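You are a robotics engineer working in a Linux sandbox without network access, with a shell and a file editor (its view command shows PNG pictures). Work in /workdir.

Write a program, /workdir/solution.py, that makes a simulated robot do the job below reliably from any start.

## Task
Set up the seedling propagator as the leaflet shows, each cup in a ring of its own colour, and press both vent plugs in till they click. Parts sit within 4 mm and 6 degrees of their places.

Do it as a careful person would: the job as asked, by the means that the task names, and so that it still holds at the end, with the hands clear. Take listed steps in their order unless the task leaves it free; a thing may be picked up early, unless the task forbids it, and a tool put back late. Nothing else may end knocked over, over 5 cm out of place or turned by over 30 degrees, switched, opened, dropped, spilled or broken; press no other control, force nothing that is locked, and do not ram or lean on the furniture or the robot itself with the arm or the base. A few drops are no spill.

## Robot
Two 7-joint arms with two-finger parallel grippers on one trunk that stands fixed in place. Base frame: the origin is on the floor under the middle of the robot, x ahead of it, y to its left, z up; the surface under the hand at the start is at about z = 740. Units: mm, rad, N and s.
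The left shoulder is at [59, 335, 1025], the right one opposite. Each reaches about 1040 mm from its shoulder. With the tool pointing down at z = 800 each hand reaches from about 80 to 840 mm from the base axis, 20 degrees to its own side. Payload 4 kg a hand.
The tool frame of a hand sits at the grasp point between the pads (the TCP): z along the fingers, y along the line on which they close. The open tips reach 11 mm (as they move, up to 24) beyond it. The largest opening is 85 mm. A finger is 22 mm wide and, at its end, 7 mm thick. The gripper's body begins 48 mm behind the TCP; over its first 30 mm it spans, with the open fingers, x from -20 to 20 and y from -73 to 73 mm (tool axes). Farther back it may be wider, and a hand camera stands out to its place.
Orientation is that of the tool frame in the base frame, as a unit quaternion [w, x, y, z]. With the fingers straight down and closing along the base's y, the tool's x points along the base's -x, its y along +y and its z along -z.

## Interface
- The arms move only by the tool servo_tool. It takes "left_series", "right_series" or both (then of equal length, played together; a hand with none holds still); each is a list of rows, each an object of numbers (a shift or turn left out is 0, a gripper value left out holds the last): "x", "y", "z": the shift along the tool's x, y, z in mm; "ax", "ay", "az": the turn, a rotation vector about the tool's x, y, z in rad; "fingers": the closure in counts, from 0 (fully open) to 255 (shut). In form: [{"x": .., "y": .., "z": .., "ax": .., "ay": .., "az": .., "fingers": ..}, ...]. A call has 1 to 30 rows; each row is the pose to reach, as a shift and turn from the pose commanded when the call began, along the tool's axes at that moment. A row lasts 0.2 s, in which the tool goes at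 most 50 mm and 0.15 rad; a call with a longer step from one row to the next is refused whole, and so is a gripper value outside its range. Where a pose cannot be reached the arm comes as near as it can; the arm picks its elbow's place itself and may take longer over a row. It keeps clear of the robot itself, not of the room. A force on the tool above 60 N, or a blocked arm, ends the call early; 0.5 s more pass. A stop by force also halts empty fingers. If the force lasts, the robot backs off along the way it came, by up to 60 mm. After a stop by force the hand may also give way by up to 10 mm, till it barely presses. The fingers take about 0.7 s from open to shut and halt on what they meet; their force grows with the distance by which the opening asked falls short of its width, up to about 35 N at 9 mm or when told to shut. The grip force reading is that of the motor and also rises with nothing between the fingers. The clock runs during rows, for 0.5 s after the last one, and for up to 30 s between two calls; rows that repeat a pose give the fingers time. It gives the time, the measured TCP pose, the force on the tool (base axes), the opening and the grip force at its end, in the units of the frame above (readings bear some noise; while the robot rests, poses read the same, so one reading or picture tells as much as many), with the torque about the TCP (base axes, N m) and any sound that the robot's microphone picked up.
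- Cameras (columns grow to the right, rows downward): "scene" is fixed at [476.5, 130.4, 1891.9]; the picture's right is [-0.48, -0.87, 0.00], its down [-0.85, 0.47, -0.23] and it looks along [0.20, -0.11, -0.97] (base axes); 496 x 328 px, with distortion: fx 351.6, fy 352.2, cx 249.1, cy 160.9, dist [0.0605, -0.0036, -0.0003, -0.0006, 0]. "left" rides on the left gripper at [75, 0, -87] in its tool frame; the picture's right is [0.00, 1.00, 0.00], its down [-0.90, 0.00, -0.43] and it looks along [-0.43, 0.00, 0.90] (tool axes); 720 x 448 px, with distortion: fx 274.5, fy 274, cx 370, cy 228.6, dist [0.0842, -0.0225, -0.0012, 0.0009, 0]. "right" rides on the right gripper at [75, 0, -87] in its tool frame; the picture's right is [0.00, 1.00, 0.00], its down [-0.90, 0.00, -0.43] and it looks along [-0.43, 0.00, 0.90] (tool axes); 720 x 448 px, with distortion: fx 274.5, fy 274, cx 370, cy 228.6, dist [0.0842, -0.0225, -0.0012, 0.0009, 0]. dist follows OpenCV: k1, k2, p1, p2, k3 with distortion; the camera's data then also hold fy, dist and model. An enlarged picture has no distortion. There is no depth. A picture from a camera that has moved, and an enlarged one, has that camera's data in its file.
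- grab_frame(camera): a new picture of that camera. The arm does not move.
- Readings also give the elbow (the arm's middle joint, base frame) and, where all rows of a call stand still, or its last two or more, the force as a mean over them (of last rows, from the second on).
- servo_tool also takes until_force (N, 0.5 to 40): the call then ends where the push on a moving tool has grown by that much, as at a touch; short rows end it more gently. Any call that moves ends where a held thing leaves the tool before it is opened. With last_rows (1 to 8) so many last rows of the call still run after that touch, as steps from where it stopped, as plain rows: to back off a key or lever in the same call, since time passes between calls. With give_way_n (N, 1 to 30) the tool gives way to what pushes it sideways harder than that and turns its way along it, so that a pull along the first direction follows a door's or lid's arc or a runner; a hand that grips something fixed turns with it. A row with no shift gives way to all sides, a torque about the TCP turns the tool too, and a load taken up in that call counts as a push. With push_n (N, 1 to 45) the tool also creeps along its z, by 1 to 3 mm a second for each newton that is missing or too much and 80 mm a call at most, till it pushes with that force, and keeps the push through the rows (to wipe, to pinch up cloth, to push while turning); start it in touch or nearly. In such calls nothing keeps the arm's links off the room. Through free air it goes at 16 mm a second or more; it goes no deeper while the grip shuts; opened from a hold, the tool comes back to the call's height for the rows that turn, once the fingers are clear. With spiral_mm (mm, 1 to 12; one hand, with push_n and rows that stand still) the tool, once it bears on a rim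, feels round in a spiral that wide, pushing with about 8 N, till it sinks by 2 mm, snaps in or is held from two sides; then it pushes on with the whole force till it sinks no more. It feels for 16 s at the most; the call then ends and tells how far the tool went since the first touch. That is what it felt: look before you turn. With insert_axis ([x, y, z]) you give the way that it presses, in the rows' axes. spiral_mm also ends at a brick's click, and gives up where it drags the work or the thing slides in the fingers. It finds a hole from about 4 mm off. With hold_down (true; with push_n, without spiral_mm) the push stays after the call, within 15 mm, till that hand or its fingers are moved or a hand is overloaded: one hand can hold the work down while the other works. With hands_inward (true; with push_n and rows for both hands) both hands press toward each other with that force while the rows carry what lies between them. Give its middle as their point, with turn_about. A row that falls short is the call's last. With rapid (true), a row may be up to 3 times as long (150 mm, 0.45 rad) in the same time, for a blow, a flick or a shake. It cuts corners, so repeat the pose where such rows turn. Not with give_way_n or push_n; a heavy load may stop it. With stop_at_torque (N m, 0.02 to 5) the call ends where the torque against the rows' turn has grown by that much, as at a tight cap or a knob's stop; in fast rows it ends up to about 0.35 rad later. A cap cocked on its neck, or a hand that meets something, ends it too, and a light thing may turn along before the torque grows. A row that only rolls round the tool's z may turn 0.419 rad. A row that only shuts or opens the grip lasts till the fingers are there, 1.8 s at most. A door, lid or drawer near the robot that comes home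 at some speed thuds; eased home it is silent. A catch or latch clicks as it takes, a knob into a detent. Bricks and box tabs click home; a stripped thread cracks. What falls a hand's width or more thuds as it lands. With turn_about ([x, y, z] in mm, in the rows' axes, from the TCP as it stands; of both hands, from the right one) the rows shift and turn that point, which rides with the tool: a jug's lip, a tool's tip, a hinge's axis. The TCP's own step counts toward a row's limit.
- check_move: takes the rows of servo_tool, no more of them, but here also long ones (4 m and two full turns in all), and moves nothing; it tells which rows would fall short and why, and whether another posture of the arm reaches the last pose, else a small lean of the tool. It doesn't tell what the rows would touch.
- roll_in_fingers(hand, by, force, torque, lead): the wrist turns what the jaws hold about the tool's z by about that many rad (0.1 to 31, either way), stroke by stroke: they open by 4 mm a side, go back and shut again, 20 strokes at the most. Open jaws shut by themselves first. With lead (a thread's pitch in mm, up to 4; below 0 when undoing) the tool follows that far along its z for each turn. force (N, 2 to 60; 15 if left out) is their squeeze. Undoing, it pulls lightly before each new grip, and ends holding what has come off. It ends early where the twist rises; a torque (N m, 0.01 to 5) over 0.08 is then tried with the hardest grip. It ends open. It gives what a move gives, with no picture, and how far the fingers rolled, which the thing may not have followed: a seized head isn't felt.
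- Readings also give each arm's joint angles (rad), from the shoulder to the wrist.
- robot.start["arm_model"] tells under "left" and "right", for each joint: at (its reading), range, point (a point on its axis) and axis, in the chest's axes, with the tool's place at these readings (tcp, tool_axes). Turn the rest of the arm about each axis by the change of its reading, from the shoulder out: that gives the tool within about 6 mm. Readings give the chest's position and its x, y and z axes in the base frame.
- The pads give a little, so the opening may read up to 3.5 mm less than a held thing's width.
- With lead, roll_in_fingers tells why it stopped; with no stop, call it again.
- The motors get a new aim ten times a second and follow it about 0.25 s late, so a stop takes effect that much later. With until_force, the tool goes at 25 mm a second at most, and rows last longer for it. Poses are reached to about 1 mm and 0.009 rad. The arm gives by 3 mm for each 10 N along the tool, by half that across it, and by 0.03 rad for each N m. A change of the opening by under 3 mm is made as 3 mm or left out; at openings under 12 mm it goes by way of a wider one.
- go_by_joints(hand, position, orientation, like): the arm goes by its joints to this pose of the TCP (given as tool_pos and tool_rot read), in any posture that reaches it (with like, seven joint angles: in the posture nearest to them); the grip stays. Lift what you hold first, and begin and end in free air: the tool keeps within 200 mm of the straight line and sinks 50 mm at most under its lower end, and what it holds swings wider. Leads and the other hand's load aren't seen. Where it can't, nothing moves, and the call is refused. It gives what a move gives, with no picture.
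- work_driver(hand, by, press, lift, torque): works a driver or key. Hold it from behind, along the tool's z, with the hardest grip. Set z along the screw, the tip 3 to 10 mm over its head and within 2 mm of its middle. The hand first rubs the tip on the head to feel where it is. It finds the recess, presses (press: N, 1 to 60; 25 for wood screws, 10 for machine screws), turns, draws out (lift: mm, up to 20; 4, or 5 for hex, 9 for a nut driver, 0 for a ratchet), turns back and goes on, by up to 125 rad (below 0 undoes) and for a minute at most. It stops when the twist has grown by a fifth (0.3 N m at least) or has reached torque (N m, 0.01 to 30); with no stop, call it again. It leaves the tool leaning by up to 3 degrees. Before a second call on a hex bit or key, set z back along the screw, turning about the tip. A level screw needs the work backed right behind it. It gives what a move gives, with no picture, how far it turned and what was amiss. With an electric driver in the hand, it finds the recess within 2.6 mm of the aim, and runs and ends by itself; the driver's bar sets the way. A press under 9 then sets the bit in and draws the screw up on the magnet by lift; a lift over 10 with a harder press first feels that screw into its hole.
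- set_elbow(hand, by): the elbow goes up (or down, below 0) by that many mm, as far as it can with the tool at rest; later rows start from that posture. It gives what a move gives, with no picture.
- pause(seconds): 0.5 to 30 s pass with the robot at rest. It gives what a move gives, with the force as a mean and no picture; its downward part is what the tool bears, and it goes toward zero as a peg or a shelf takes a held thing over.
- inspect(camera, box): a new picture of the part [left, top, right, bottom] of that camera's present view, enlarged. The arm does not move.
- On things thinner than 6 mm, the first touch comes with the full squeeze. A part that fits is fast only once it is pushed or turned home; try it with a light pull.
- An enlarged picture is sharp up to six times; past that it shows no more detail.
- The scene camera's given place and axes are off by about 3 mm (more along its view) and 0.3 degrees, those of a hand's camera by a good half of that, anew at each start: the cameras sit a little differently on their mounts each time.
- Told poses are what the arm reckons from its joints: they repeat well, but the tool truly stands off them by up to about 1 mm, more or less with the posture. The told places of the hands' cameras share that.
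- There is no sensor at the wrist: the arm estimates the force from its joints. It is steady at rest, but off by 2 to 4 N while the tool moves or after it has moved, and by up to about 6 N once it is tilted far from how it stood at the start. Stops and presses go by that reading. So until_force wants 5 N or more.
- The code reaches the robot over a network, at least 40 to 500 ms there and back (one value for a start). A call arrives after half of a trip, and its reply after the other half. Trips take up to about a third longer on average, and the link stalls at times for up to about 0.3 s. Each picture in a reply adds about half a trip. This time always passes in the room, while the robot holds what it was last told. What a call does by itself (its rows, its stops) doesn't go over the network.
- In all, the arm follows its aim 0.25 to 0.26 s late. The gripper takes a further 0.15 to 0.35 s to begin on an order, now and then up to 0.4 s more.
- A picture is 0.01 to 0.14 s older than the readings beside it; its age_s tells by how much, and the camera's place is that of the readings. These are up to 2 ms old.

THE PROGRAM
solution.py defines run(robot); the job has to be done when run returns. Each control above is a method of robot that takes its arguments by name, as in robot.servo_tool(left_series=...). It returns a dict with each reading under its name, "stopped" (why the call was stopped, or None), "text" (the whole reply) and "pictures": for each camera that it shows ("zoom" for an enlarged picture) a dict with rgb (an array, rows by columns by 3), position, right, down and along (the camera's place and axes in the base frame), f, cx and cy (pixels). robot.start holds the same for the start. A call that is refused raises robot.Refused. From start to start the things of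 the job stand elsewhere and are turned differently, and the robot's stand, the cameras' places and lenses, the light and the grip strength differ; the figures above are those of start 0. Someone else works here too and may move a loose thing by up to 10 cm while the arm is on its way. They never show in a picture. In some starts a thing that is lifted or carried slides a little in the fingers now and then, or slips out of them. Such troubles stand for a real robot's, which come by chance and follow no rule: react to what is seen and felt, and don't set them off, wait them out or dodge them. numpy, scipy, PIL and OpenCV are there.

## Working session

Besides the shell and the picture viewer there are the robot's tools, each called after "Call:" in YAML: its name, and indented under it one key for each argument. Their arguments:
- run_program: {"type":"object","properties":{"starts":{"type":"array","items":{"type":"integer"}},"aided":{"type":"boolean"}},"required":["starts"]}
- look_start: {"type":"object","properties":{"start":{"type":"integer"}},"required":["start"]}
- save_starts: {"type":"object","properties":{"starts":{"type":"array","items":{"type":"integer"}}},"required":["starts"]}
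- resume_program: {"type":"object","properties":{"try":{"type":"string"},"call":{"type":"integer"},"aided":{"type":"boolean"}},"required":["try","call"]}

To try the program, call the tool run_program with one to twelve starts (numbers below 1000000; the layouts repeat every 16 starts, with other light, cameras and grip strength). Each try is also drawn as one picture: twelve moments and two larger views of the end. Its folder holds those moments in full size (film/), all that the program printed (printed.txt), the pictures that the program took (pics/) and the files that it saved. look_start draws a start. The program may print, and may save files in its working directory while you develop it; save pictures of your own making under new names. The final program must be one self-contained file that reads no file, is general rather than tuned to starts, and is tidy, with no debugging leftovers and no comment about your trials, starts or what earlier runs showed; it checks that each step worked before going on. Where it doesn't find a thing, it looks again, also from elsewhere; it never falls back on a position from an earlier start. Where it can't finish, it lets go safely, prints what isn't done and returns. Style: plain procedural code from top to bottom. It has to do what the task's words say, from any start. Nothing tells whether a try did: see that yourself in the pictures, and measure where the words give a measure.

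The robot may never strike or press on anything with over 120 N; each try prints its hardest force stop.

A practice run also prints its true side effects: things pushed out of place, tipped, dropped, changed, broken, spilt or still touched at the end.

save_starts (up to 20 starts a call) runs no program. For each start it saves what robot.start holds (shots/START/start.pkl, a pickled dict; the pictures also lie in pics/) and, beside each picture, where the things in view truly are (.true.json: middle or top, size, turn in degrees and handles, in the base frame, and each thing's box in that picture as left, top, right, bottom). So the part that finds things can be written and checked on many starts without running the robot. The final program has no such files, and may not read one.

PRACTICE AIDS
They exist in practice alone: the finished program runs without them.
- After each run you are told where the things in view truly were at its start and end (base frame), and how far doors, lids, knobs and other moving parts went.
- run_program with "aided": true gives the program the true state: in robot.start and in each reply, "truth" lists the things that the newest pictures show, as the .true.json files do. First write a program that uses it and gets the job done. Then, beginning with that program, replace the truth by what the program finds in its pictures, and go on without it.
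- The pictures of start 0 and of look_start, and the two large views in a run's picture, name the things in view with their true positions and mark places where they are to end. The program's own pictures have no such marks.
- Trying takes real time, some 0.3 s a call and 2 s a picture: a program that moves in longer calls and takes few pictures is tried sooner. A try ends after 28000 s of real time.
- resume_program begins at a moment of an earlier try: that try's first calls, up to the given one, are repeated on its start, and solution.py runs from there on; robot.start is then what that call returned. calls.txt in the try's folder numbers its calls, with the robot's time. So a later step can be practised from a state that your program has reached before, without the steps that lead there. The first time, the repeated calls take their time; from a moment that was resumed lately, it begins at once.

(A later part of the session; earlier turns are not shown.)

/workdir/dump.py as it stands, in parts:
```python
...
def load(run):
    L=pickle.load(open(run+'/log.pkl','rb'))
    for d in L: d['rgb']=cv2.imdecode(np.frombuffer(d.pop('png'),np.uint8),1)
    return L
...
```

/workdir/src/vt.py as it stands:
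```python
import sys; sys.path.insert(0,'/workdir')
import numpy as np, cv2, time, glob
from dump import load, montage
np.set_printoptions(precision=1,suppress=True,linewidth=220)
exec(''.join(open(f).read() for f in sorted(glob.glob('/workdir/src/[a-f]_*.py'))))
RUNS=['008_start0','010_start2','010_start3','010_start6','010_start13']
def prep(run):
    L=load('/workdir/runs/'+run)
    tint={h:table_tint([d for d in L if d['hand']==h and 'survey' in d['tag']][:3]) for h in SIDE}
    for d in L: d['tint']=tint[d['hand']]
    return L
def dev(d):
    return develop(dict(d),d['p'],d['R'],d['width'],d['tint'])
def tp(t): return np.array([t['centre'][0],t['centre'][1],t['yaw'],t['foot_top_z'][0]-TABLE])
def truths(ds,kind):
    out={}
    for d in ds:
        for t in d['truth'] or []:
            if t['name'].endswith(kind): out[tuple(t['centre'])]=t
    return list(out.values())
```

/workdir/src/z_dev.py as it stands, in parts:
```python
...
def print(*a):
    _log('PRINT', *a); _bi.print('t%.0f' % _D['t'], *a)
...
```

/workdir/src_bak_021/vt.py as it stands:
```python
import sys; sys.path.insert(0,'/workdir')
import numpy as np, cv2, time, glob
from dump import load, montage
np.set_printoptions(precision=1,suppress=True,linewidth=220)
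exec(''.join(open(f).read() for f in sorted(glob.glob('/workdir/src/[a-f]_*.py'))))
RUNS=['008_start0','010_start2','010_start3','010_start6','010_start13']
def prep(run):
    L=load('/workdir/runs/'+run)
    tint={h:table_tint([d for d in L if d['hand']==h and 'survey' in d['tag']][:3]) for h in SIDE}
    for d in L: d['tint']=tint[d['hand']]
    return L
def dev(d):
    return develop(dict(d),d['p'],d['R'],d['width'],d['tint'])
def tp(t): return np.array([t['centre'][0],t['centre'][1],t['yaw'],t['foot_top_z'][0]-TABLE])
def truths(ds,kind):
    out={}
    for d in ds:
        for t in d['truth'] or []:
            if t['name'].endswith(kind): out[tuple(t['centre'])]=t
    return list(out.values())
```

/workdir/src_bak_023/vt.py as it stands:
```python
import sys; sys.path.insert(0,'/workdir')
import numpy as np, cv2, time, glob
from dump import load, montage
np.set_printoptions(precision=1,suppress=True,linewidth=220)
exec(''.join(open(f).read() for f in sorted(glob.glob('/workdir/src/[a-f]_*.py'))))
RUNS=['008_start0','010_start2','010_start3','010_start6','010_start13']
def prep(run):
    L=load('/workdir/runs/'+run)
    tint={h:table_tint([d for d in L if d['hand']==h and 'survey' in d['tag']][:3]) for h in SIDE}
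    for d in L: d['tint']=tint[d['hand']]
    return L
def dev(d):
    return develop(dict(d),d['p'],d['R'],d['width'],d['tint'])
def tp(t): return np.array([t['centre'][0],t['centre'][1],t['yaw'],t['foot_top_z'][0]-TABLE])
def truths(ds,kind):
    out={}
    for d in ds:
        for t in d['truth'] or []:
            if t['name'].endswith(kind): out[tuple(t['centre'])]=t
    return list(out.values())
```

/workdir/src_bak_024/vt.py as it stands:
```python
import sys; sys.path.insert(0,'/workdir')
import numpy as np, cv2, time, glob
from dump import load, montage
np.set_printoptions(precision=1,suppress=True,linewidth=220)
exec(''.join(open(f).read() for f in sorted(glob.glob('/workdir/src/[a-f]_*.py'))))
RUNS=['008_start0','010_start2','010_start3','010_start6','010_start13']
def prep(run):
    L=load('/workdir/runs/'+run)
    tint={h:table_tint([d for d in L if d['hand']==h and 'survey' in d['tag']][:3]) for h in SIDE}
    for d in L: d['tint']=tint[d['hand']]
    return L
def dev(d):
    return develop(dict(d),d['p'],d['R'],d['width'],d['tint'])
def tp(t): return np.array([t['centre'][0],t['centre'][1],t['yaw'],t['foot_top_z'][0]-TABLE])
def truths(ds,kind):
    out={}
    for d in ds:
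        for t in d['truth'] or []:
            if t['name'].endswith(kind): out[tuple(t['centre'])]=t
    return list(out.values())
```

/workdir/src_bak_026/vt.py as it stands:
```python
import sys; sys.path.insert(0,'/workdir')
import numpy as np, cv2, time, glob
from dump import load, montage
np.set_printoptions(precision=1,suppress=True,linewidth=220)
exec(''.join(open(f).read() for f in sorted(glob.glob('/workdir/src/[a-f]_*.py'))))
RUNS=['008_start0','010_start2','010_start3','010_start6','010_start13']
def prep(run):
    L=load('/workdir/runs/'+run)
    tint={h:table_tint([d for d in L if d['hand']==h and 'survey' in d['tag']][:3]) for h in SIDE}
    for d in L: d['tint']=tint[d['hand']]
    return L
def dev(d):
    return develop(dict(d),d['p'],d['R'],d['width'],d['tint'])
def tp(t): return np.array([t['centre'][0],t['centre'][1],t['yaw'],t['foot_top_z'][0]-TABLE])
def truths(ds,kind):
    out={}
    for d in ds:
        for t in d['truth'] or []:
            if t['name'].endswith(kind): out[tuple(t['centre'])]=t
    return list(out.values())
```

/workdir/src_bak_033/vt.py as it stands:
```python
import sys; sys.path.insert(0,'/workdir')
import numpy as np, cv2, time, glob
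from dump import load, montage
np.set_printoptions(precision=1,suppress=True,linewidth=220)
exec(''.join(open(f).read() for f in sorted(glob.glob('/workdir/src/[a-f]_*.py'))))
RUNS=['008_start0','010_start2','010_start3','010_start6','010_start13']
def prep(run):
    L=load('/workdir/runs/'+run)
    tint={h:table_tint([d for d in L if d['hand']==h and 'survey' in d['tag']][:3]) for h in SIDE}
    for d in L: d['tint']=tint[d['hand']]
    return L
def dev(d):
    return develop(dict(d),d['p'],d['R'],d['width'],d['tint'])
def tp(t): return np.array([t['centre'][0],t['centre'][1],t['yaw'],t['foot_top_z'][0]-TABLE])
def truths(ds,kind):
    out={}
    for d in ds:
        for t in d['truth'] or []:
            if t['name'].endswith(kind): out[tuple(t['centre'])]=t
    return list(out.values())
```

Call:
run_program:
  starts: [202,297,230,262,285,134,141,144]
  aided: true

```text
start 202: the program ran to its end; ended at 686 s after 363 calls; force stops 0; side effects: none; picture: runs/033_start202/film.png
truly, at the start (base frame, mm): deck leg middle [647.0, 240.0, 762.0], turned 32.0 degrees; deck leg middle [548.0, 417.0, 762.0], turned 134.0 degrees; deck leg middle [641.0, 310.0, 762.0], turned -104.0 degrees; deck leg middle [588.0, 237.0, 762.0], turned -147.0 degrees; cup deck middle [732.0, -217.0, 756.0], turned -79.0 degrees; red seedling cup middle [581.0, -272.0, 782.0], turned -147.0 degrees; white seedling cup middle [543.0, 46.0, 782.0], turned 60.0 degrees; yellow seedling cup middle [820.0, -403.0, 782.0], turned -2.0 degrees; yellow seedling cup middle [627.0, -35.0, 782.0], turned -169.0 degrees; white seedling cup middle [613.0, 30.0, 782.0], turned 176.0 degrees; red seedling cup middle [568.0, -182.0, 782.0], turned -174.0 degrees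; clear dome middle [841.0, 433.0, 805.0], turned -151.0 degrees; vent plug middle [626.0, 143.0, 749.0], turned 143.0 degrees; vent plug middle [543.0, -64.0, 749.0], turned 59.0 degrees
truly, at the end (base frame, mm): deck leg middle [842.0, -43.0, 766.0], turned -4.0 degrees; deck leg middle [714.0, 154.0, 766.0], turned 131.0 degrees; deck leg middle [840.0, 155.0, 766.0], turned -94.0 degrees; deck leg middle [716.0, -44.0, 766.0], turned 135.0 degrees; cup deck middle [778.0, 55.0, 794.0], turned -89.0 degrees; red seedling cup middle [737.0, -13.0, 791.0], turned -109.0 degrees; white seedling cup middle [821.0, 56.0, 791.0], turned 90.0 degrees; yellow seedling cup middle [822.0, -10.0, 791.0], turned 75.0 degrees; yellow seedling cup middle [736.0, 121.0, 791.0], turned 176.0 degrees; white seedling cup middle [736.0, 55.0, 791.0], turned -168.0 degrees; red seedling cup middle [820.0, 122.0, 791.0], turned 165.0 degrees; clear dome middle [778.0, 56.0, 823.0], turned -89.0 degrees; vent plug middle [776.0, 131.0, 874.0], turned 145.0 degrees; vent plug middle [779.0, -19.0, 874.0], turned 56.0 degrees
t509 Looking again, as trial failed
t686 The propagator is set up.
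t686 calls 363 elbow-wall 180 lens {'l': 1.0, 'r': 0.993} cpu 103

start 297: the program ran to its end; ended at 968 s after 488 calls; force stops 0; side effects: none; picture: runs/033_start297/film.png
truly, at the start (base frame, mm): deck leg middle [671.0, 174.0, 762.0], turned 106.0 degrees; deck leg middle [679.0, 300.0, 762.0], turned 83.0 degrees; deck leg middle [632.0, 215.0, 762.0], turned -4.0 degrees; deck leg middle [582.0, 97.0, 762.0], turned -132.0 degrees; cup deck middle [872.0, -285.0, 756.0], turned -102.0 degrees; red seedling cup middle [716.0, -384.0, 782.0], turned -55.0 degrees; white seedling cup middle [651.0, 87.0, 782.0], turned -62.0 degrees; yellow seedling cup middle [608.0, -384.0, 782.0], turned 7.0 degrees; yellow seedling cup middle [715.0, -263.0, 782.0], turned -38.0 degrees; white seedling cup middle [615.0, -245.0, 782.0], turned -89.0 degrees; red seedling cup middle [641.0, -50.0, 782.0], turned -178.0 degrees; clear dome middle [835.0, 325.0, 805.0], turned 75.0 degrees; vent plug middle [604.0, 12.0, 749.0], turned -16.0 degrees; vent plug middle [674.0, -166.0, 749.0], turned 166.0 degrees
truly, at the end (base frame, mm): deck leg middle [889.0, -100.0, 766.0], turned 74.0 degrees; deck leg middle [763.0, 98.0, 766.0], turned 89.0 degrees; deck leg middle [889.0, 99.0, 766.0], turned 1.0 degrees; deck leg middle [763.0, -100.0, 766.0], turned -106.0 degrees; cup deck middle [826.0, -1.0, 794.0], turned -89.0 degrees; red seedling cup middle [784.0, -67.0, 791.0], turned -3.0 degrees; white seedling cup middle [868.0, 0.0, 791.0], turned -41.0 degrees; yellow seedling cup middle [868.0, -67.0, 791.0], turned 53.0 degrees; yellow seedling cup middle [782.0, 65.0, 791.0], turned -37.0 degrees; white seedling cup middle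 [784.0, -2.0, 791.0], turned -69.0 degrees; red seedling cup middle [867.0, 65.0, 791.0], turned 166.0 degrees; clear dome middle [827.0, 0.0, 823.0], turned 90.0 degrees; vent plug middle [827.0, 75.0, 874.0], turned -6.0 degrees; vent plug middle [828.0, -75.0, 874.0], turned 169.0 degrees
t167 Looking again, as a leg has been moved
t395 Looking again, as the cup is not between the fingers
t676 Looking again, as trial failed
t765 Looking again, as the dome stays on the rim
t968 The propagator is set up.
t968 calls 488 elbow-wall 156 lens {'l': 1.0, 'r': 0.997} cpu 158

start 230: the program ran to its end; ended at 866 s after 432 calls; force stops 0; side effects: none; picture: runs/033_start230/film.png
truly, at the start (base frame, mm): deck leg middle [715.0, 264.0, 762.0], turned -85.0 degrees; deck leg middle [685.0, 101.0, 762.0], turned -65.0 degrees; deck leg middle [731.0, 87.0, 762.0], turned -111.0 degrees; deck leg middle [537.0, 213.0, 762.0], turned 68.0 degrees; cup deck middle [917.0, -500.0, 756.0], turned -85.0 degrees; red seedling cup middle [717.0, -332.0, 782.0], turned 148.0 degrees; white seedling cup middle [592.0, -333.0, 782.0], turned 178.0 degrees; yellow seedling cup middle [676.0, -635.0, 782.0], turned -151.0 degrees; yellow seedling cup middle [607.0, -431.0, 782.0], turned 65.0 degrees; white seedling cup middle [604.0, -118.0, 782.0], turned 15.0 degrees; red seedling cup middle [723.0, -440.0, 782.0], turned -106.0 degrees; clear dome middle [908.0, 230.0, 805.0], turned -178.0 degrees; vent plug middle [636.0, -51.0, 749.0], turned 117.0 degrees; vent plug middle [647.0, -213.0, 749.0], turned -108.0 degrees; propagator base middle [773.0, -145.0, 755.0], turned -90.0 degrees
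truly, at the end (base frame, mm): deck leg middle [714.0, -49.0, 766.0], turned -67.0 degrees; deck leg middle [714.0, -247.0, 766.0], turned -101.0 degrees; deck leg middle [840.0, -247.0, 766.0], turned -138.0 degrees; deck leg middle [841.0, -49.0, 766.0], turned 71.0 degrees; cup deck middle [777.0, -148.0, 794.0], turned -90.0 degrees; red seedling cup middle [820.0, -82.0, 791.0], turned 135.0 degrees; white seedling cup middle [819.0, -147.0, 791.0], turned -179.0 degrees; yellow seedling cup middle [818.0, -213.0, 791.0], turned -56.0 degrees; yellow seedling cup middle [736.0, -82.0, 791.0], turned 33.0 degrees; white seedling cup middle [735.0, -147.0, 791.0], turned 9.0 degrees; red seedling cup middle [735.0, -214.0, 791.0], turned -6.0 degrees; clear dome middle [777.0, -148.0, 823.0], turned 90.0 degrees; vent plug middle [777.0, -73.0, 874.0], turned 102.0 degrees; vent plug middle [776.0, -223.0, 874.0], turned -110.0 degrees
t380 Looking again, as the right hand did not get through: stopped in row 7 (right hand): the held thing left the tool; the commanded pose is now the measured one
t697 Looking again, as trial failed
t866 The propagator is set up.
t866 calls 432 elbow-wall 222 lens {'l': 1.013, 'r': 1.001} cpu 172

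start 262: the program ran to its end; ended at 857 s after 365 calls; force stops 0; side effects: none; picture: runs/033_start262/film.png
truly, at the start (base frame, mm): deck leg middle [715.0, 264.0, 762.0], turned -85.0 degrees; deck leg middle [685.0, 101.0, 762.0], turned -65.0 degrees; deck leg middle [731.0, 87.0, 762.0], turned -111.0 degrees; deck leg middle [537.0, 213.0, 762.0], turned 68.0 degrees; cup deck middle [917.0, -500.0, 756.0], turned -85.0 degrees; red seedling cup middle [717.0, -332.0, 782.0], turned 148.0 degrees; white seedling cup middle [592.0, -333.0, 782.0], turned 178.0 degrees; yellow seedling cup middle [676.0, -635.0, 782.0], turned -151.0 degrees; yellow seedling cup middle [607.0, -431.0, 782.0], turned 65.0 degrees; white seedling cup middle [604.0, -118.0, 782.0], turned 15.0 degrees; red seedling cup middle [723.0, -440.0, 782.0], turned -106.0 degrees; clear dome middle [908.0, 230.0, 805.0], turned -178.0 degrees; vent plug middle [636.0, -51.0, 749.0], turned 117.0 degrees; vent plug middle [647.0, -213.0, 749.0], turned -108.0 degrees; propagator base middle [773.0, -145.0, 755.0], turned -90.0 degrees
truly, at the end (base frame, mm): deck leg middle [711.0, -50.0, 766.0], turned -67.0 degrees; deck leg middle [711.0, -248.0, 766.0], turned -113.0 degrees; deck leg middle [837.0, -50.0, 766.0], turned 73.0 degrees; cup deck middle [774.0, -149.0, 794.0], turned -90.0 degrees; red seedling cup middle [816.0, -84.0, 791.0], turned 134.0 degrees; white seedling cup middle [817.0, -149.0, 791.0], turned -178.0 degrees; yellow seedling cup middle [817.0, -215.0, 791.0], turned -56.0 degrees; yellow seedling cup middle [732.0, -83.0, 791.0], turned 34.0 degrees; white seedling cup middle [732.0, -149.0, 791.0], turned 8.0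 degrees; red seedling cup middle [732.0, -214.0, 791.0], turned -47.0 degrees; clear dome middle [774.0, -149.0, 823.0], turned 90.0 degrees; vent plug middle [774.0, -74.0, 874.0], turned 103.0 degrees; vent plug middle [774.0, -224.0, 874.0], turned -99.0 degrees
t645 Looking again, as trial failed
t857 The propagator is set up.
t857 calls 365 elbow-wall 181 lens {'l': 1.005, 'r': 1.009} cpu 105

start 285: the program ran to its end; ended at 907 s after 450 calls; force stops 0; side effects: none; picture: runs/033_start285/film.png
truly, at the start (base frame, mm): deck leg middle [581.0, -5.0, 762.0], turned -151.0 degrees; deck leg middle [659.0, 292.0, 762.0], turned 83.0 degrees; deck leg middle [651.0, 478.0, 762.0], turned -79.0 degrees; deck leg middle [742.0, 295.0, 762.0], turned 111.0 degrees; cup deck middle [881.0, -226.0, 756.0], turned -85.0 degrees; red seedling cup middle [665.0, -116.0, 782.0], turned -83.0 degrees; white seedling cup middle [627.0, 98.0, 782.0], turned -27.0 degrees; yellow seedling cup middle [722.0, -439.0, 782.0], turned -180.0 degrees; yellow seedling cup middle [661.0, -206.0, 782.0], turned 21.0 degrees; white seedling cup middle [601.0, -299.0, 782.0], turned -27.0 degrees; red seedling cup middle [718.0, -304.0, 782.0], turned -144.0 degrees; clear dome middle [1026.0, 402.0, 805.0], turned -174.0 degrees; vent plug middle [587.0, -231.0, 749.0], turned 126.0 degrees; vent plug middle [594.0, 208.0, 749.0], turned 35.0 degrees; propagator base middle [823.0, 55.0, 755.0], turned -90.0 degrees
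truly, at the end (base frame, mm): deck leg middle [885.0, -50.0, 766.0], turned -165.0 degrees; deck leg middle [759.0, -49.0, 766.0], turned 80.0 degrees; deck leg middle [761.0, 149.0, 766.0], turned -87.0 degrees; deck leg middle [887.0, 148.0, 766.0], turned 121.0 degrees; cup deck middle [823.0, 50.0, 794.0], turned -91.0 degrees; red seedling cup middle [866.0, 115.0, 791.0], turned -93.0 degrees; white seedling cup middle [782.0, 51.0, 791.0], turned -27.0 degrees; yellow seedling cup middle [865.0, -18.0, 791.0], turned -139.0 degrees; yellow seedling cup middle [783.0, 116.0, 791.0], turned 15.0 degrees; white seedling cup middle [865.0, 49.0, 791.0], turned -7.0 degrees; red seedling cup middle [780.0, -16.0, 791.0], turned -105.0 degrees; clear dome middle [823.0, 49.0, 823.0], turned -91.0 degrees; vent plug middle [821.0, -26.0, 874.0], turned 137.0 degrees; vent plug middle [824.0, 124.0, 874.0], turned 33.0 degrees
t156 Looking again, as a leg has been moved
t616 Looking again, as trial failed
t706 Looking again, as the dome stays on the rim
t907 The propagator is set up.
t907 calls 450 elbow-wall 146 lens {'l': 1.005, 'r': 0.993} cpu 142

start 134: the program ran to its end; ended at 1852 s after 759 calls; force stops 0; side effects: none; picture: runs/033_start134/film.png
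truly, at the start (base frame, mm): deck leg middle [715.0, 264.0, 762.0], turned -85.0 degrees; deck leg middle [685.0, 101.0, 762.0], turned -65.0 degrees; deck leg middle [731.0, 87.0, 762.0], turned -111.0 degrees; deck leg middle [537.0, 213.0, 762.0], turned 68.0 degrees; cup deck middle [917.0, -500.0, 756.0], turned -85.0 degrees; red seedling cup middle [717.0, -332.0, 782.0], turned 148.0 degrees; white seedling cup middle [592.0, -333.0, 782.0], turned 178.0 degrees; yellow seedling cup middle [676.0, -635.0, 782.0], turned -151.0 degrees; yellow seedling cup middle [607.0, -431.0, 782.0], turned 65.0 degrees; white seedling cup middle [604.0, -118.0, 782.0], turned 15.0 degrees; red seedling cup middle [723.0, -440.0, 782.0], turned -106.0 degrees; clear dome middle [908.0, 230.0, 805.0], turned -178.0 degrees; vent plug middle [636.0, -51.0, 749.0], turned 117.0 degrees; vent plug middle [647.0, -213.0, 749.0], turned -108.0 degrees
truly, at the end (base frame, mm): deck leg middle [738.0, -65.0, 766.0], turned -61.0 degrees; deck leg middle [723.0, -262.0, 766.0], turned -106.0 degrees; deck leg middle [849.0, -272.0, 766.0], turned -151.0 degrees; deck leg middle [864.0, -75.0, 766.0], turned 75.0 degrees; cup deck middle [793.0, -168.0, 794.0], turned -94.0 degrees; red seedling cup middle [840.0, -104.0, 791.0], turned 142.0 degrees; white seedling cup middle [836.0, -170.0, 791.0], turned -104.0 degrees; yellow seedling cup middle [812.0, -202.0, 825.0], turned -68.0 degrees; yellow seedling cup middle [757.0, -98.0, 791.0], turned 43.0 degrees; white seedling cup middle [752.0, -164.0, 791.0], turned 51.0 degrees; red seedling cup middle [746.0, -231.0, 791.0], turned -83.0 degrees; clear dome middle [664.0, 155.0, 805.0], turned 118.0 degrees; vent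 plug middle [636.0, -51.0, 749.0], turned 117.0 degrees; vent plug middle [647.0, -213.0, 749.0], turned -108.0 degrees
t612 Looking again, as trial failed
t709 Looking again, as the dome stays on the rim
t802 Looking again, as the dome stays on the rim
t904 Looking again, as the dome stays on the rim
t989 Looking again, as the place for the dome does not keep still
t1082 Looking again, as the dome stays on the rim
t1178 Looking again, as the dome stays on the rim
t1306 Looking again, as the dome stays on the rim
t1398 Looking again, as the dome stays on the rim
t1492 Looking again, as the dome stays on the rim
t1601 Looking again, as the dome stays on the rim
t1694 Looking again, as the place for the dome does not keep still
t1789 Looking again, as the dome stays on the rim
t1852 Not done: 1 dome(s) not fitted, 2 plug(s) not fitted
t1852 calls 759 elbow-wall 217 lens {'l': 1.003, 'r': 0.997} cpu 304

start 141: the program ran to its end; ended at 729 s after 367 calls; force stops 0; side effects: none; picture: runs/033_start141/film.png
truly, at the start (base frame, mm): deck leg middle [581.0, -5.0, 762.0], turned -151.0 degrees; deck leg middle [659.0, 292.0, 762.0], turned 83.0 degrees; deck leg middle [651.0, 478.0, 762.0], turned -79.0 degrees; deck leg middle [742.0, 295.0, 762.0], turned 111.0 degrees; cup deck middle [881.0, -226.0, 756.0], turned -85.0 degrees; red seedling cup middle [665.0, -116.0, 782.0], turned -83.0 degrees; white seedling cup middle [627.0, 98.0, 782.0], turned -27.0 degrees; yellow seedling cup middle [722.0, -439.0, 782.0], turned -180.0 degrees; yellow seedling cup middle [661.0, -206.0, 782.0], turned 21.0 degrees; white seedling cup middle [601.0, -299.0, 782.0], turned -27.0 degrees; red seedling cup middle [718.0, -304.0, 782.0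], turned -144.0 degrees; clear dome middle [1026.0, 402.0, 805.0], turned -174.0 degrees; vent plug middle [587.0, -231.0, 749.0], turned 126.0 degrees; vent plug middle [594.0, 208.0, 749.0], turned 35.0 degrees
truly, at the end (base frame, mm): deck leg middle [891.0, -47.0, 766.0], turned -165.0 degrees; deck leg middle [765.0, -47.0, 766.0], turned 71.0 degrees; deck leg middle [767.0, 151.0, 766.0], turned -85.0 degrees; deck leg middle [893.0, 150.0, 766.0], turned 123.0 degrees; cup deck middle [829.0, 52.0, 794.0], turned -90.0 degrees; red seedling cup middle [872.0, 117.0, 791.0], turned -93.0 degrees; white seedling cup middle [787.0, 52.0, 791.0], turned -27.0 degrees; yellow seedling cup middle [870.0, -14.0, 791.0], turned -130.0 degrees; yellow seedling cup middle [787.0, 119.0, 791.0], turned 15.0 degrees; white seedling cup middle [871.0, 52.0, 791.0], turned 41.0 degrees; red seedling cup middle [786.0, -14.0, 791.0], turned -103.0 degrees; clear dome middle [830.0, 53.0, 823.0], turned -90.0 degrees; vent plug middle [830.0, -22.0, 874.0], turned 138.0 degrees; vent plug middle [830.0, 128.0, 874.0], turned 34.0 degrees
t534 Looking again, as trial failed
t729 The propagator is set up.
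t729 calls 367 elbow-wall 136 lens {'l': 1.008, 'r': 1.0} cpu 106

start 144: the program ran to its end; ended at 845 s after 385 calls; force stops 0; side effects: none; picture: runs/033_start144/film.png
truly, at the start (base frame, mm): deck leg middle [535.0, -5.0, 762.0], turned -88.0 degrees; deck leg middle [555.0, 201.0, 762.0], turned -133.0 degrees; deck leg middle [564.0, 299.0, 762.0], turned -104.0 degrees; deck leg middle [572.0, 421.0, 762.0], turned -180.0 degrees; cup deck middle [803.0, -324.0, 756.0], turned -87.0 degrees; red seedling cup middle [597.0, -274.0, 782.0], turned -106.0 degrees; white seedling cup middle [605.0, -71.0, 782.0], turned -7.0 degrees; yellow seedling cup middle [654.0, -455.0, 782.0], turned -37.0 degrees; yellow seedling cup middle [616.0, 3.0, 782.0], turned 62.0 degrees; white seedling cup middle [608.0, -201.0, 782.0], turned 110.0 degrees; red seedling cup middle [647.0, -350.0, 782.0], turned 90.0 degrees; clear dome middle [763.0, 273.0, 805.0], turned -96.0 degrees; vent plug middle [541.0, -169.0, 749.0], turned 12.0 degrees; vent plug middle [570.0, 104.0, 749.0], turned 96.0 degrees
truly, at the end (base frame, mm): deck leg middle [714.0, -147.0, 766.0], turned -125.0 degrees; deck leg middle [840.0, -147.0, 766.0], turned 141.0 degrees; deck leg middle [839.0, 51.0, 766.0], turned -105.0 degrees; deck leg middle [713.0, 51.0, 766.0], turned 180.0 degrees; cup deck middle [777.0, -48.0, 794.0], turned -90.0 degrees; red seedling cup middle [820.0, 18.0, 791.0], turned -130.0 degrees; white seedling cup middle [819.0, -47.0, 791.0], turned -39.0 degrees; yellow seedling cup middle [819.0, -114.0, 791.0], turned 38.0 degrees; yellow seedling cup middle [736.0, 18.0, 791.0], turned 47.0 degrees; white seedling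 cup middle [735.0, -48.0, 791.0], turned 132.0 degrees; red seedling cup middle [735.0, -114.0, 791.0], turned 138.0 degrees; clear dome middle [776.0, -48.0, 823.0], turned -90.0 degrees; vent plug middle [776.0, -123.0, 874.0], turned 10.0 degrees; vent plug middle [775.0, 27.0, 874.0], turned 95.0 degrees
t567 Looking again, as trial failed
t643 Looking again, as the dome is not between the fingers
t845 The propagator is set up.
t845 calls 385 elbow-wall 156 lens {'l': 1.003, 'r': 0.993} cpu 118
```

```bash
cd /workdir; for r in runs/033_*; do echo $r; grep -E "RESULT" $r/log.txt | cut -c1-170; done; echo; grep -A9 TRIAL runs/033_start144/log.txt | cut -c1-260 | head -50
```

```text
runs/033_start134
RESULT (2.5, 2.5, 0) ok dome off [-2.  2. 18.] tilt 0 base moved [ 4.  0. -1.] []
RESULT (-2.5, -2.5, 0) ok dome off [-2.  1. 18.] tilt 0 base moved [-2. -4. -1.] []
RESULT (2.5, -2.5, 0.7) FAIL dome off [ 8. -1. 30.] tilt 3 base moved [0. 0. 0.] []
runs/033_start141
RESULT (2.5, 2.5, 0) FAIL dome off [ 2. -2. 23.] tilt 1 base moved [ 6. -1.  1.] []
runs/033_start144
RESULT (2.5, 2.5, 0) ok dome off [-1.  2. 18.] tilt 0 base moved [3. 0. 0.] []
RESULT (-2.5, -2.5, 0) FAIL dome off [-2. -2. 25.] tilt 2 base moved [ 1. -5.  0.] []
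runs/033_start202
RESULT (2.5, 2.5, 0) FAIL dome off [ 1.  0. 22.] tilt 1 base moved [5. 0. 1.] []
runs/033_start230
RESULT (2.5, 2.5, 0) FAIL dome off [ 6.  6. 18.] tilt 4 base moved [ 3. -1.  0.] ['clear dome TILT 4 at [781.0, -141.0, 834.0]']
runs/033_start262
RESULT (2.5, 2.5, 0) ok dome off [-2.  1. 18.] tilt 0 base moved [4. 2. 0.] []
RESULT (-2.5, -2.5, 0) ok dome off [-2.  2. 18.] tilt 0 base moved [ 0. -6.  0.] []
RESULT (2.5, -2.5, 0.7) FAIL dome off [11. -3. 30.] tilt 0 base moved [ 0. -1.  0.] []
runs/033_start285
RESULT (2.5, 2.5, 0) ok dome off [ 0.  2. 18.] tilt 0 base moved [ 4. -1.  0.] []
RESULT (-2.5, -2.5, 0) ok dome off [-2.  0. 18.] tilt 0 base moved [-3. -4.  0.] []
RESULT (2.5, -2.5, 0.7) FAIL dome off [11. -6. 30.] tilt 3 base moved [0. 0. 0.] []
runs/033_start297
RESULT (2.5, 2.5, 0) ok dome off [-1.  2. 18.] tilt 0 base moved [4. 0. 0.] []
RESULT (-2.5, -2.5, 0) ok dome off [-2.  1. 18.] tilt 0 base moved [-1. -4.  0.] []
RESULT (2.5, -2.5, 0.7) FAIL dome off [11. -7. 30.] tilt 0 base moved [0. 0. 0.] []

TRIAL (2.5, 2.5, 0)
  #247 537 lower/move l [769.6, -41.5, 977.0] F[1.6, -2.2, -2.5] w60.0 el[378, 202, 1268] q[0.4, 1.0, -0.6, 0.9, 1.1, 1.0, -1.1]  
  #248 540 lower/feel_down/feel_down/move l [768.6, -41.8, 908.7] F[1.0, -1.2, -1.2] w60.0 el[389, 194, 1249] q[0.4, 1.0, -0.6, 1.0, 1.2, 0.9, -1.3]  
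    FELT10 short 0.5 miss [-0.5 -0.1] dome true off [2. 3.] yaw 0 z 38 tilt 0
  #249 546 lower/seat_dome l [770.2, -42.7, 892.1] F[3.2, -2.2, -3.0] w60.0 el[395, 194, 1237] q[0.4, 1.0, -0.6, 1.0, 1.2, 0.9, -1.3]  
  #250 548 seat_dome/feel_down/feel_down/move l [768.9, -42.3, 888.6] F[2.8, -4.0, -1.2] w60.0 el[395, 193, 1238] q[0.4, 1.0, -0.6, 1.0, 1.2, 0.9, -1.3]  
    FELT3 short 1.4 miss [-0.2 -0.6] dome true off [-1.  2.] yaw 0 z 18 tilt 0
  #251 pic 55 
RESULT (2.5, 2.5, 0) ok dome off [-1.  2. 18.] tilt 0 base moved [3. 0. 0.] []
  #252 550 move l [769.2, -40.8, 917.5] F[1.8, -2.1, -4.0] w60.0 el[388, 197, 1252] q[0.4, 1.0, -0.6, 1.0, 1.2, 0.9, -1.3]  
--
TRIAL (-2.5, -2.5, 0)
  #255 554 lower/move l [765.9, -45.1, 978.3] F[1.0, -2.5, -2.8] w60.0 el[376, 202, 1269] q[0.4, 1.0, -0.6, 0.9, 1.1, 1.0, -1.1]  
  #256 558 lower/feel_down/feel_down/move l [765.1, -46.8, 908.0] F[2.2, -2.1, -0.7] w60.0 el[391, 194, 1246] q[0.4, 1.0, -0.6, 1.0, 1.2, 0.9, -1.3]  
    FELT10 short -0.4 miss [-0.5 -1. ] dome true off [-5. -5.] yaw 0 z 36 tilt 0
  #257 559 lower/seat_dome/settle/move l [765.3, -45.7, 909.1] F[2.5, -2.9, -1.0] w60.0 el[390, 194, 1248] q[0.4, 1.0, -0.6, 1.0, 1.2, 0.9, -1.3]  
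  #258 564 lower/seat_dome l [770.1, -49.6, 897.9] F[2.6, -3.7, -0.7] w60.0 el[396, 189, 1236] q[0.4, 1.1, -0.6, 1.0, 1.2, 0.9, -1.2] stopped in row 24 (left hand): the force on the tool changed by as much as was asked; the commanded pose now l 
  #259 pic 57 
RESULT (-2.5, -2.5, 0) FAIL dome off [-2. -2. 25.] tilt 2 base moved [ 1. -5.  0.] []
  #260 567 move l [770.4, -50.2, 928.7] F[1.6, -1.4, -1.7] w60.0 el[388, 191, 1246] q[0.4, 1.0, -0.6, 0.9, 1.1, 1.0, -1.2]  
PRINT Looking again, as trial failed
```

```bash
cd /workdir; for s in 297 285; do echo == $s; awk '/trial failed/{f=1} f' runs/033_start$s/log.txt | grep -B14 -m1 "stays on the rim" | cut -c1-130,175-290; done; echo; echo == 134;  grep -nE "TRIAL|RESULT|FELT.*dome|PRINT|seat_dome l|STOCK" runs/033_start134/log.txt | sed -e 's/el\[.*\] \(stopped\)/\1/' | cut -c1-170 | head -50
```

```text
== 297
  #378 pic 83 pick/look
    fit dome 0.66 [ 835.4  323.6 -105.4   -0.8] err [-0.6 -0.4 -0.4 -0.8] tilt 0
  #379 747 pick/fingers l [830.7, 325.3, 870.4] F[2.6, 0.7, -2.9] w60.0 el[380, 424, 1281] q[-0.3, 0.9, -0.4, 1.3, 0.1, 0.3, 0.3] 
  #380 748 pick/move l [830.4, 325.2, 895.3] F[4.5, 1.3, -4.0] w60.0 el[371, 424, 1292] q[-0.3, 0.9, -0.4, 1.3, 0.1, 0.3, 0.3]  
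  #381 753 aim/hover/travel/move l [817.5, 3.7, 979.2] F[2.0, 0.5, -3.9] w60.0 el[342, 143, 1274] q[0.6, 0.9, 0.2, 0.8, 0.2, 0.8, 
  #382 pic 84 aim/look
    fit dome 0.64 [823.7   2.7 -90.1 108.6] err [-1.3 -1.3 -0.1  0.6] tilt 0
    fit base 0.56 [822.3   2.9 -90.   -1.2] err [-1.7 -1.1  0.  -1.2] tilt 0
    fit base 0.36 [757.9 -79.8 -89.5  -0.6] err [-66.1 -83.8   0.5  -0.6] tilt 0
  #383 755 lower/move l [817.3, 4.2, 977.3] F[1.6, 0.7, -3.0] w60.0 el[342, 143, 1274] q[0.6, 0.9, 0.2, 0.8, 0.2, 0.8, -0.6]  
SLID clear dome 759.3 tool frame [-2.  -0.9  2.4] world [ 0.   0.9 -3.1] tilt 0 at [824.0, 5.0, 840.0]
  #384 759 lower/feel_down/feel_down/move l [817.3, 4.3, 908.4] F[2.9, 0.3, -3.1] w60.0 el[351, 129, 1254] q[0.6, 1.0, 0.2, 0.9, 0
    FELT10 short 0.6 miss [ 0.5 -0. ] dome true off [0. 1.] yaw 0 z 34 tilt 0
  #385 765 lower/seat_dome l [820.9, 1.0, 899.4] F[3.2, 2.8, -3.6] w60.0 el[357, 130, 1246] q[0.6, 1.0, 0.2, 0.9, 0.2, 0.6, -0.7] the tool changed by as much as was asked; the commanded pose now l 
PRINT Looking again, as the dome stays on the rim
== 285
    FELT10 short -0.2 miss [-0.  -0.8] 
  #338 pic 77 pick/look
    fit dome 0.67 [683.6 392.4 -90.4  -0.4] err [ 0.6  1.4 -0.4 -0.4] tilt 0
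  #339 689 pick/fingers l [679.9, 391.9, 870.4] F[-2.3, 1.3, 0.4] w59.9 el[302, 377, 1366] q[-0.2, 0.6, -0.0, 1.8, -0.6, 0.1, 0.7]
  #340 690 pick/move l [680.2, 391.7, 895.8] F[-0.8, -0.6, -1.5] w59.9 el[288, 362, 1377] q[-0.1, 0.6, 0.0, 1.8, -0.6, 0.2, 0.7]  
  #341 695 aim/hover/travel/move l [816.0, 52.8, 979.0] F[-0.4, -0.4, -1.9] w59.9 el[334, 129, 1273] q[0.7, 0.9, 0.6, 0.9, -0.3, 0
  #342 pic 78 aim/look
    fit dome 0.62 [820.3  54.5 -90.7 108.7] err [0.3 2.5 0.3 1.7] tilt 1
    fit base 0.57 [822.9  54.7 -90.1  -2.4] err [ 1.9  1.7 -0.1 -2.4] tilt 0
    fit base 0.24 [886.1 136.7 -90.9   1.2] err [65.1 83.7 -0.9  1.2] tilt 0
  #343 697 lower/move l [817.9, 52.6, 978.7] F[-0.5, 0.1, -1.8] w59.9 el[339, 130, 1268] q[0.6, 0.9, 0.6, 0.8, -0.3, 0.9, -0.3]  
  #344 700 lower/feel_down/feel_down/move l [817.9, 52.5, 907.4] F[-0.6, -0.5, -1.8] w59.9 el[344, 117, 1249] q[0.7, 1.0, 0.6, 1.0
    FELT10 short -0.6 miss [0.4 0.1] dome true off [ 1. -1.] yaw 0 z 36 tilt 1
  #345 706 lower/seat_dome l [821.5, 51.1, 896.9] F[-0.8, 0.1, -1.8] w59.9 el[352, 120, 1243] q[0.6, 1.0, 0.5, 0.9, -0.3, 0.7, -0.on the tool changed by as much as was asked; the commanded pose now l 
PRINT Looking again, as the dome stays on the rim

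== 134
20:STOCK table [ 840.  -137.5  -90.     0. ] 0.00; leaflet [ 957.5 -122.5  -86.     0. ] 0.00; base [ 772.5 -145.   -90.     0. ] 0.00; deck [ 917.5 -497.5  -87.     0. ]
514:    FELT4 short 1.6 miss [ 0.2 -0.3] dome true off [-84. 309.] yaw 15 z 0 tilt 0
545:TRIAL (2.5, 2.5, 0)
548:    FELT10 short 0.3 miss [-0.7 -0.3] dome true off [2. 1.] yaw 0 z 38 tilt 0
553:    FELT3 short 1.5 miss [-0.3 -0.5] dome true off [-2.  2.] yaw 0 z 18 tilt 0
555:RESULT (2.5, 2.5, 0) ok dome off [-2.  2. 18.] tilt 0 base moved [ 4.  0. -1.] []
562:TRIAL (-2.5, -2.5, 0)
565:    FELT10 short -0.3 miss [-0.4 -0.5] dome true off [-5. -3.] yaw -1 z 37 tilt 0
571:    FELT3 short 1.1 miss [ 0.3 -0.6] dome true off [-2.  1.] yaw 0 z 18 tilt 0
573:RESULT (-2.5, -2.5, 0) ok dome off [-2.  1. 18.] tilt 0 base moved [-2. -4. -1.] []
580:TRIAL (2.5, -2.5, 0.7)
583:    FELT10 short -0.1 miss [-0.6 -0.1] dome true off [5. 0.] yaw 1 z 37 tilt 0
587:RESULT (2.5, -2.5, 0.7) FAIL dome off [ 8. -1. 30.] tilt 3 base moved [0. 0. 0.] []
589:PRINT Looking again, as trial failed
594:    FELT10 short 0.7 miss [0.7 0.7] dome true off [-81. 313.] yaw 16 z 0 tilt 0
615:STOCK table [ 840.  -137.5  -90.     0. ] 0.00; leaflet [ 957.5 -122.5  -86.     0. ] 0.00; base [ 772.5 -150.   -90.     0. ] 0.00; leg [710. -51. -90.   4.] 2; leg 
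644:    FELT10 short 0.1 miss [-0.4  0.7] dome true off [0. 1.] yaw 0 z 37 tilt 0
648:PRINT Looking again, as the dome stays on the rim
652:    FELT10 short 2.2 miss [0.6 0.9] dome true off [-78. 315.] yaw 18 z 0 tilt 1
673:STOCK table [ 840.  -137.5  -90.     0. ] 0.00; leaflet [ 955. -125.  -86.    0.] 0.00; base [ 770.  -152.5  -93.     0. ] 0.00; leg [712.8 -50.4 -93.    4. ] 2; leg 
702:    FELT10 short 0.2 miss [0.4 0.1] dome true off [1. 1.] yaw 0 z 38 tilt 0
704:PRINT Looking again, as the dome stays on the rim
708:    FELT10 short 8.3 miss [0.5 0.3] dome true off [-83. 316.] yaw 18 z 7 tilt 0
728:STOCK table [ 840. -140.  -90.    0.] 0.00; leaflet [ 957.5 -122.5  -86.     0. ] 0.00; base [ 775.  -152.5  -93.     0. ] 0.00; leg [717.8 -50.4 -93.    4. ] 2; leg 
757:    FELT10 short 0.1 miss [ 0.5 -0.4] dome true off [1. 0.] yaw 0 z 37 tilt 1
763:    FELT3 short 9.4 miss [ 1.4 -2. ] dome true off [0. 0.] yaw 0 z 25 tilt 0
764:PRINT Looking again, as the dome stays on the rim
767:    FELT10 short 1.0 miss [0.9 0.1] dome true off [-85. 317.] yaw 18 z 0 tilt 0
786:STOCK table [ 840. -140.  -90.    0.] 0.00; leaflet [ 955.  -122.5  -86.     0. ] 0.00; base [ 777.5 -155.   -93.     0. ] 0.00; leg [720.3 -52.9 -93.    4. ] 2; leg 
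823:PRINT Looking again, as the place for the dome does not keep still
826:    FELT10 short 0.4 miss [0.5 0. ] dome true off [-85. 318.] yaw 18 z 0 tilt 0
845:STOCK table [ 840.  -137.5  -90.     0. ] 0.00; leaflet [ 957.5 -120.   -86.     0. ] 0.00; base [ 777.5 -155.   -93.     0. ] 0.00; leg [720.3 -52.9 -93.    4. ] 2; 
874:    FELT10 short 0.2 miss [0.3 0.8] dome true off [1. 1.] yaw 0 z 37 tilt 0
878:PRINT Looking again, as the dome stays on the rim
882:    FELT10 short 0.0 miss [ 0.8 -0.4] dome true off [-89. 321.] yaw 18 z 0 tilt 0
901:STOCK table [ 840.  -137.5  -90.     0. ] 0.00; leaflet [ 957.5 -122.5  -86.     0. ] 0.00; base [ 780.  -157.5  -93.     0. ] 0.00; leg [722.8 -55.4 -93.    4. ] 2; 
930:    FELT10 short -1.3 miss [-1.  -0.1] dome true off [-1.  0.] yaw -1 z 36 tilt 0
936:    FELT3 short 8.8 miss [ 2.2 -1.1] dome true off [ 1. -1.] yaw 0 z 23 tilt 1
937:PRINT Looking again, as the dome stays on the rim
940:    FELT10 short 0.2 miss [0.  0.6] dome true off [-91. 322.] yaw 18 z 0 tilt 0
959:STOCK table [ 840.  -142.5  -90.     0. ] 0.00; leaflet [ 955. -125.  -86.    0.] 0.00; base [ 785.  -157.5  -93.     0. ] 0.00; leg [727.8 -55.4 -93.    4. ] 2; leg 
976:    FELT4 short 1.4 miss [-0.  -0.2] dome true off [-123.  316.] yaw 30 z 0 tilt 0
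1008:    FELT10 short -0.3 miss [-0.4  0.3] dome true off [-1.  0.] yaw 0 z 37 tilt 0
1013:PRINT Looking again, as the dome stays on the rim
1016:    FELT10 short 1.1 miss [0.3 0.2] dome true off [-125.  317.] yaw 31 z 0 tilt 0
1035:STOCK table [ 840. -140.  -90.    0.] 0.00; leaflet [ 957.5 -122.5  -86.     0. ] 0.00; base [ 787.5 -160.   -93.     0. ] 0.00; leg [730.3 -57.9 -93.    4. ] 2; leg
1064:    FELT10 short -0.2 miss [ 0.2 -1.2] dome true off [ 1. -1.] yaw 0 z 37 tilt 0
1067:PRINT Looking again, as the dome stays on the rim
1070:    FELT10 short 0.0 miss [ 0.9 -0.5] dome true off [-125.  317.] yaw 31 z 0 tilt 0
1089:STOCK table [ 840. -140.  -90.    0.] 0.00; leaflet [ 955.  -122.5  -86.     0. ] 0.00; base [ 787.5 -160.   -93.     0. ] 0.00; leg [730.3 -57.9 -93.    4. ] 2; leg
```

```bash
cd /workdir; cat > src/t43.py <<'E'
exec(open('/workdir/src/vt.py').read())
L=load('/workdir/runs/033_start134')
last=None
for i,d in enumerate(L):
    if i<50 or not d['truth']: continue
    b=truths([d],'base'); k=truths([d],'deck'); c=[t for t in truths([d],'cup') if t['name'].startswith('yellow') and t['centre'][1]<-170]
    if c and b and ('sight' in d['tag'] or 'aim' in d['tag'] or d['tag'].startswith(' ')): print(i,d['tag'],b[0]['centre'],b[0]['yaw'],b[0]['tilt'],k[0]['centre'] if k else '',c[0]['centre'],c[0]['tilt'])
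E
OMP_NUM_THREADS=1 timeout 200 python3 src/t43.py | cut -c1-200 | head -60; grep -E "seat_dome l" runs/033_start134/log.txt | sed -e 's/el\[.*\] \(stopped\)/\1/' | cut -c1-130 | head -20
```

```text
53 sight_base/look dome [773.0, -145.0, 755.0] -90.0 0 [773.0, -144.0, 794.0] [816.0, -211.0, 791.0] 0
56 aim/look dome [773.0, -145.0, 755.0] -90.0 0 [773.0, -144.0, 794.0] [816.0, -211.0, 791.0] 0
57  dome [777.0, -145.0, 755.0] -91.0 0 [777.0, -144.0, 794.0] [819.0, -211.0, 791.0] 0
58 aim/look dome [776.0, -145.0, 755.0] -90.0 0 [777.0, -144.0, 794.0] [818.0, -211.0, 791.0] 0
59  dome [774.0, -149.0, 755.0] -91.0 0 [775.0, -148.0, 794.0] [816.0, -215.0, 791.0] 0
60 aim/look dome [772.0, -149.0, 755.0] -91.0 0 [773.0, -148.0, 794.0] [815.0, -215.0, 791.0] 0
61  dome [772.0, -149.0, 755.0] -91.0 0 [773.0, -148.0, 794.0] [815.0, -215.0, 791.0] 0
68 sight_base/look dome [772.0, -149.0, 755.0] -91.0 0 [773.0, -148.0, 794.0] [815.0, -215.0, 791.0] 0
71 aim/look dome [772.0, -149.0, 755.0] -91.0 0 [773.0, -148.0, 794.0] [815.0, -215.0, 791.0] 0
78 sight_base/look dome [769.0, -152.0, 755.0] -93.0 0 [771.0, -153.0, 794.0] [803.0, -201.0, 825.0] 0
81 aim/look dome [769.0, -152.0, 755.0] -93.0 0 [771.0, -153.0, 794.0] [803.0, -201.0, 825.0] 0
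88 sight_base/look dome [774.0, -154.0, 755.0] -93.0 0 [774.0, -152.0, 794.0] [802.0, -195.0, 825.0] 0
91 aim/look dome [774.0, -154.0, 755.0] -93.0 0 [774.0, -152.0, 794.0] [802.0, -195.0, 825.0] 0
98 sight_base/look dome [776.0, -155.0, 755.0] -93.0 0 [776.0, -153.0, 794.0] [802.0, -195.0, 825.0] 0
101 aim/look dome [776.0, -155.0, 755.0] -93.0 0 [776.0, -153.0, 794.0] [802.0, -195.0, 825.0] 0
102 aim/look dome [776.0, -155.0, 755.0] -93.0 0 [776.0, -153.0, 794.0] [802.0, -195.0, 825.0] 0
103 aim/look dome [776.0, -155.0, 755.0] -93.0 0 [776.0, -153.0, 794.0] [802.0, -195.0, 825.0] 0
110 sight_base/look dome [776.0, -155.0, 755.0] -93.0 0 [776.0, -153.0, 794.0] [802.0, -195.0, 825.0] 0
113 aim/look dome [776.0, -155.0, 755.0] -93.0 0 [776.0, -153.0, 794.0] [802.0, -195.0, 825.0] 0
120 sight_base/look dome [780.0, -158.0, 755.0] -93.0 0 [779.0, -156.0, 794.0] [805.0, -197.0, 825.0] 0
123 aim/look dome [780.0, -158.0, 755.0] -93.0 0 [779.0, -156.0, 794.0] [805.0, -197.0, 825.0] 0
132 sight_base/look dome [783.0, -158.0, 755.0] -93.0 0 [782.0, -157.0, 794.0] [808.0, -196.0, 825.0] 0
135 aim/look dome [783.0, -158.0, 755.0] -93.0 0 [782.0, -157.0, 794.0] [808.0, -196.0, 825.0] 0
142 sight_base/look dome [785.0, -160.0, 755.0] -94.0 0 [784.0, -158.0, 794.0] [808.0, -197.0, 825.0] 0
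145 aim/look dome [785.0, -160.0, 755.0] -94.0 0 [784.0, -158.0, 794.0] [808.0, -197.0, 825.0] 0
152 sight_base/look dome [787.0, -161.0, 755.0] -94.0 0 [786.0, -159.0, 794.0] [808.0, -196.0, 825.0] 0
155 aim/look dome [787.0, -161.0, 755.0] -94.0 0 [786.0, -159.0, 794.0] [808.0, -196.0, 825.0] 0
162 sight_base/look dome [790.0, -163.0, 755.0] -94.0 0 [789.0, -162.0, 794.0] [809.0, -197.0, 825.0] 0
165 aim/look dome [790.0, -163.0, 755.0] -94.0 0 [789.0, -162.0, 794.0] [809.0, -197.0, 825.0] 0
172 sight_base/look dome [792.0, -166.0, 755.0] -94.0 0 [791.0, -164.0, 794.0] [810.0, -199.0, 825.0] 0
175 aim/look dome [792.0, -166.0, 755.0] -94.0 0 [791.0, -164.0, 794.0] [810.0, -199.0, 825.0] 0
176 aim/look dome [792.0, -166.0, 755.0] -94.0 0 [791.0, -164.0, 794.0] [810.0, -199.0, 825.0] 0
177 aim/look dome [792.0, -166.0, 755.0] -94.0 0 [791.0, -164.0, 794.0] [810.0, -199.0, 825.0] 0
184 sight_base/look dome [792.0, -166.0, 755.0] -94.0 0 [791.0, -164.0, 794.0] [810.0, -199.0, 825.0] 0
187 aim/look dome [792.0, -166.0, 755.0] -94.0 0 [791.0, -164.0, 794.0] [810.0, -199.0, 825.0] 0
```

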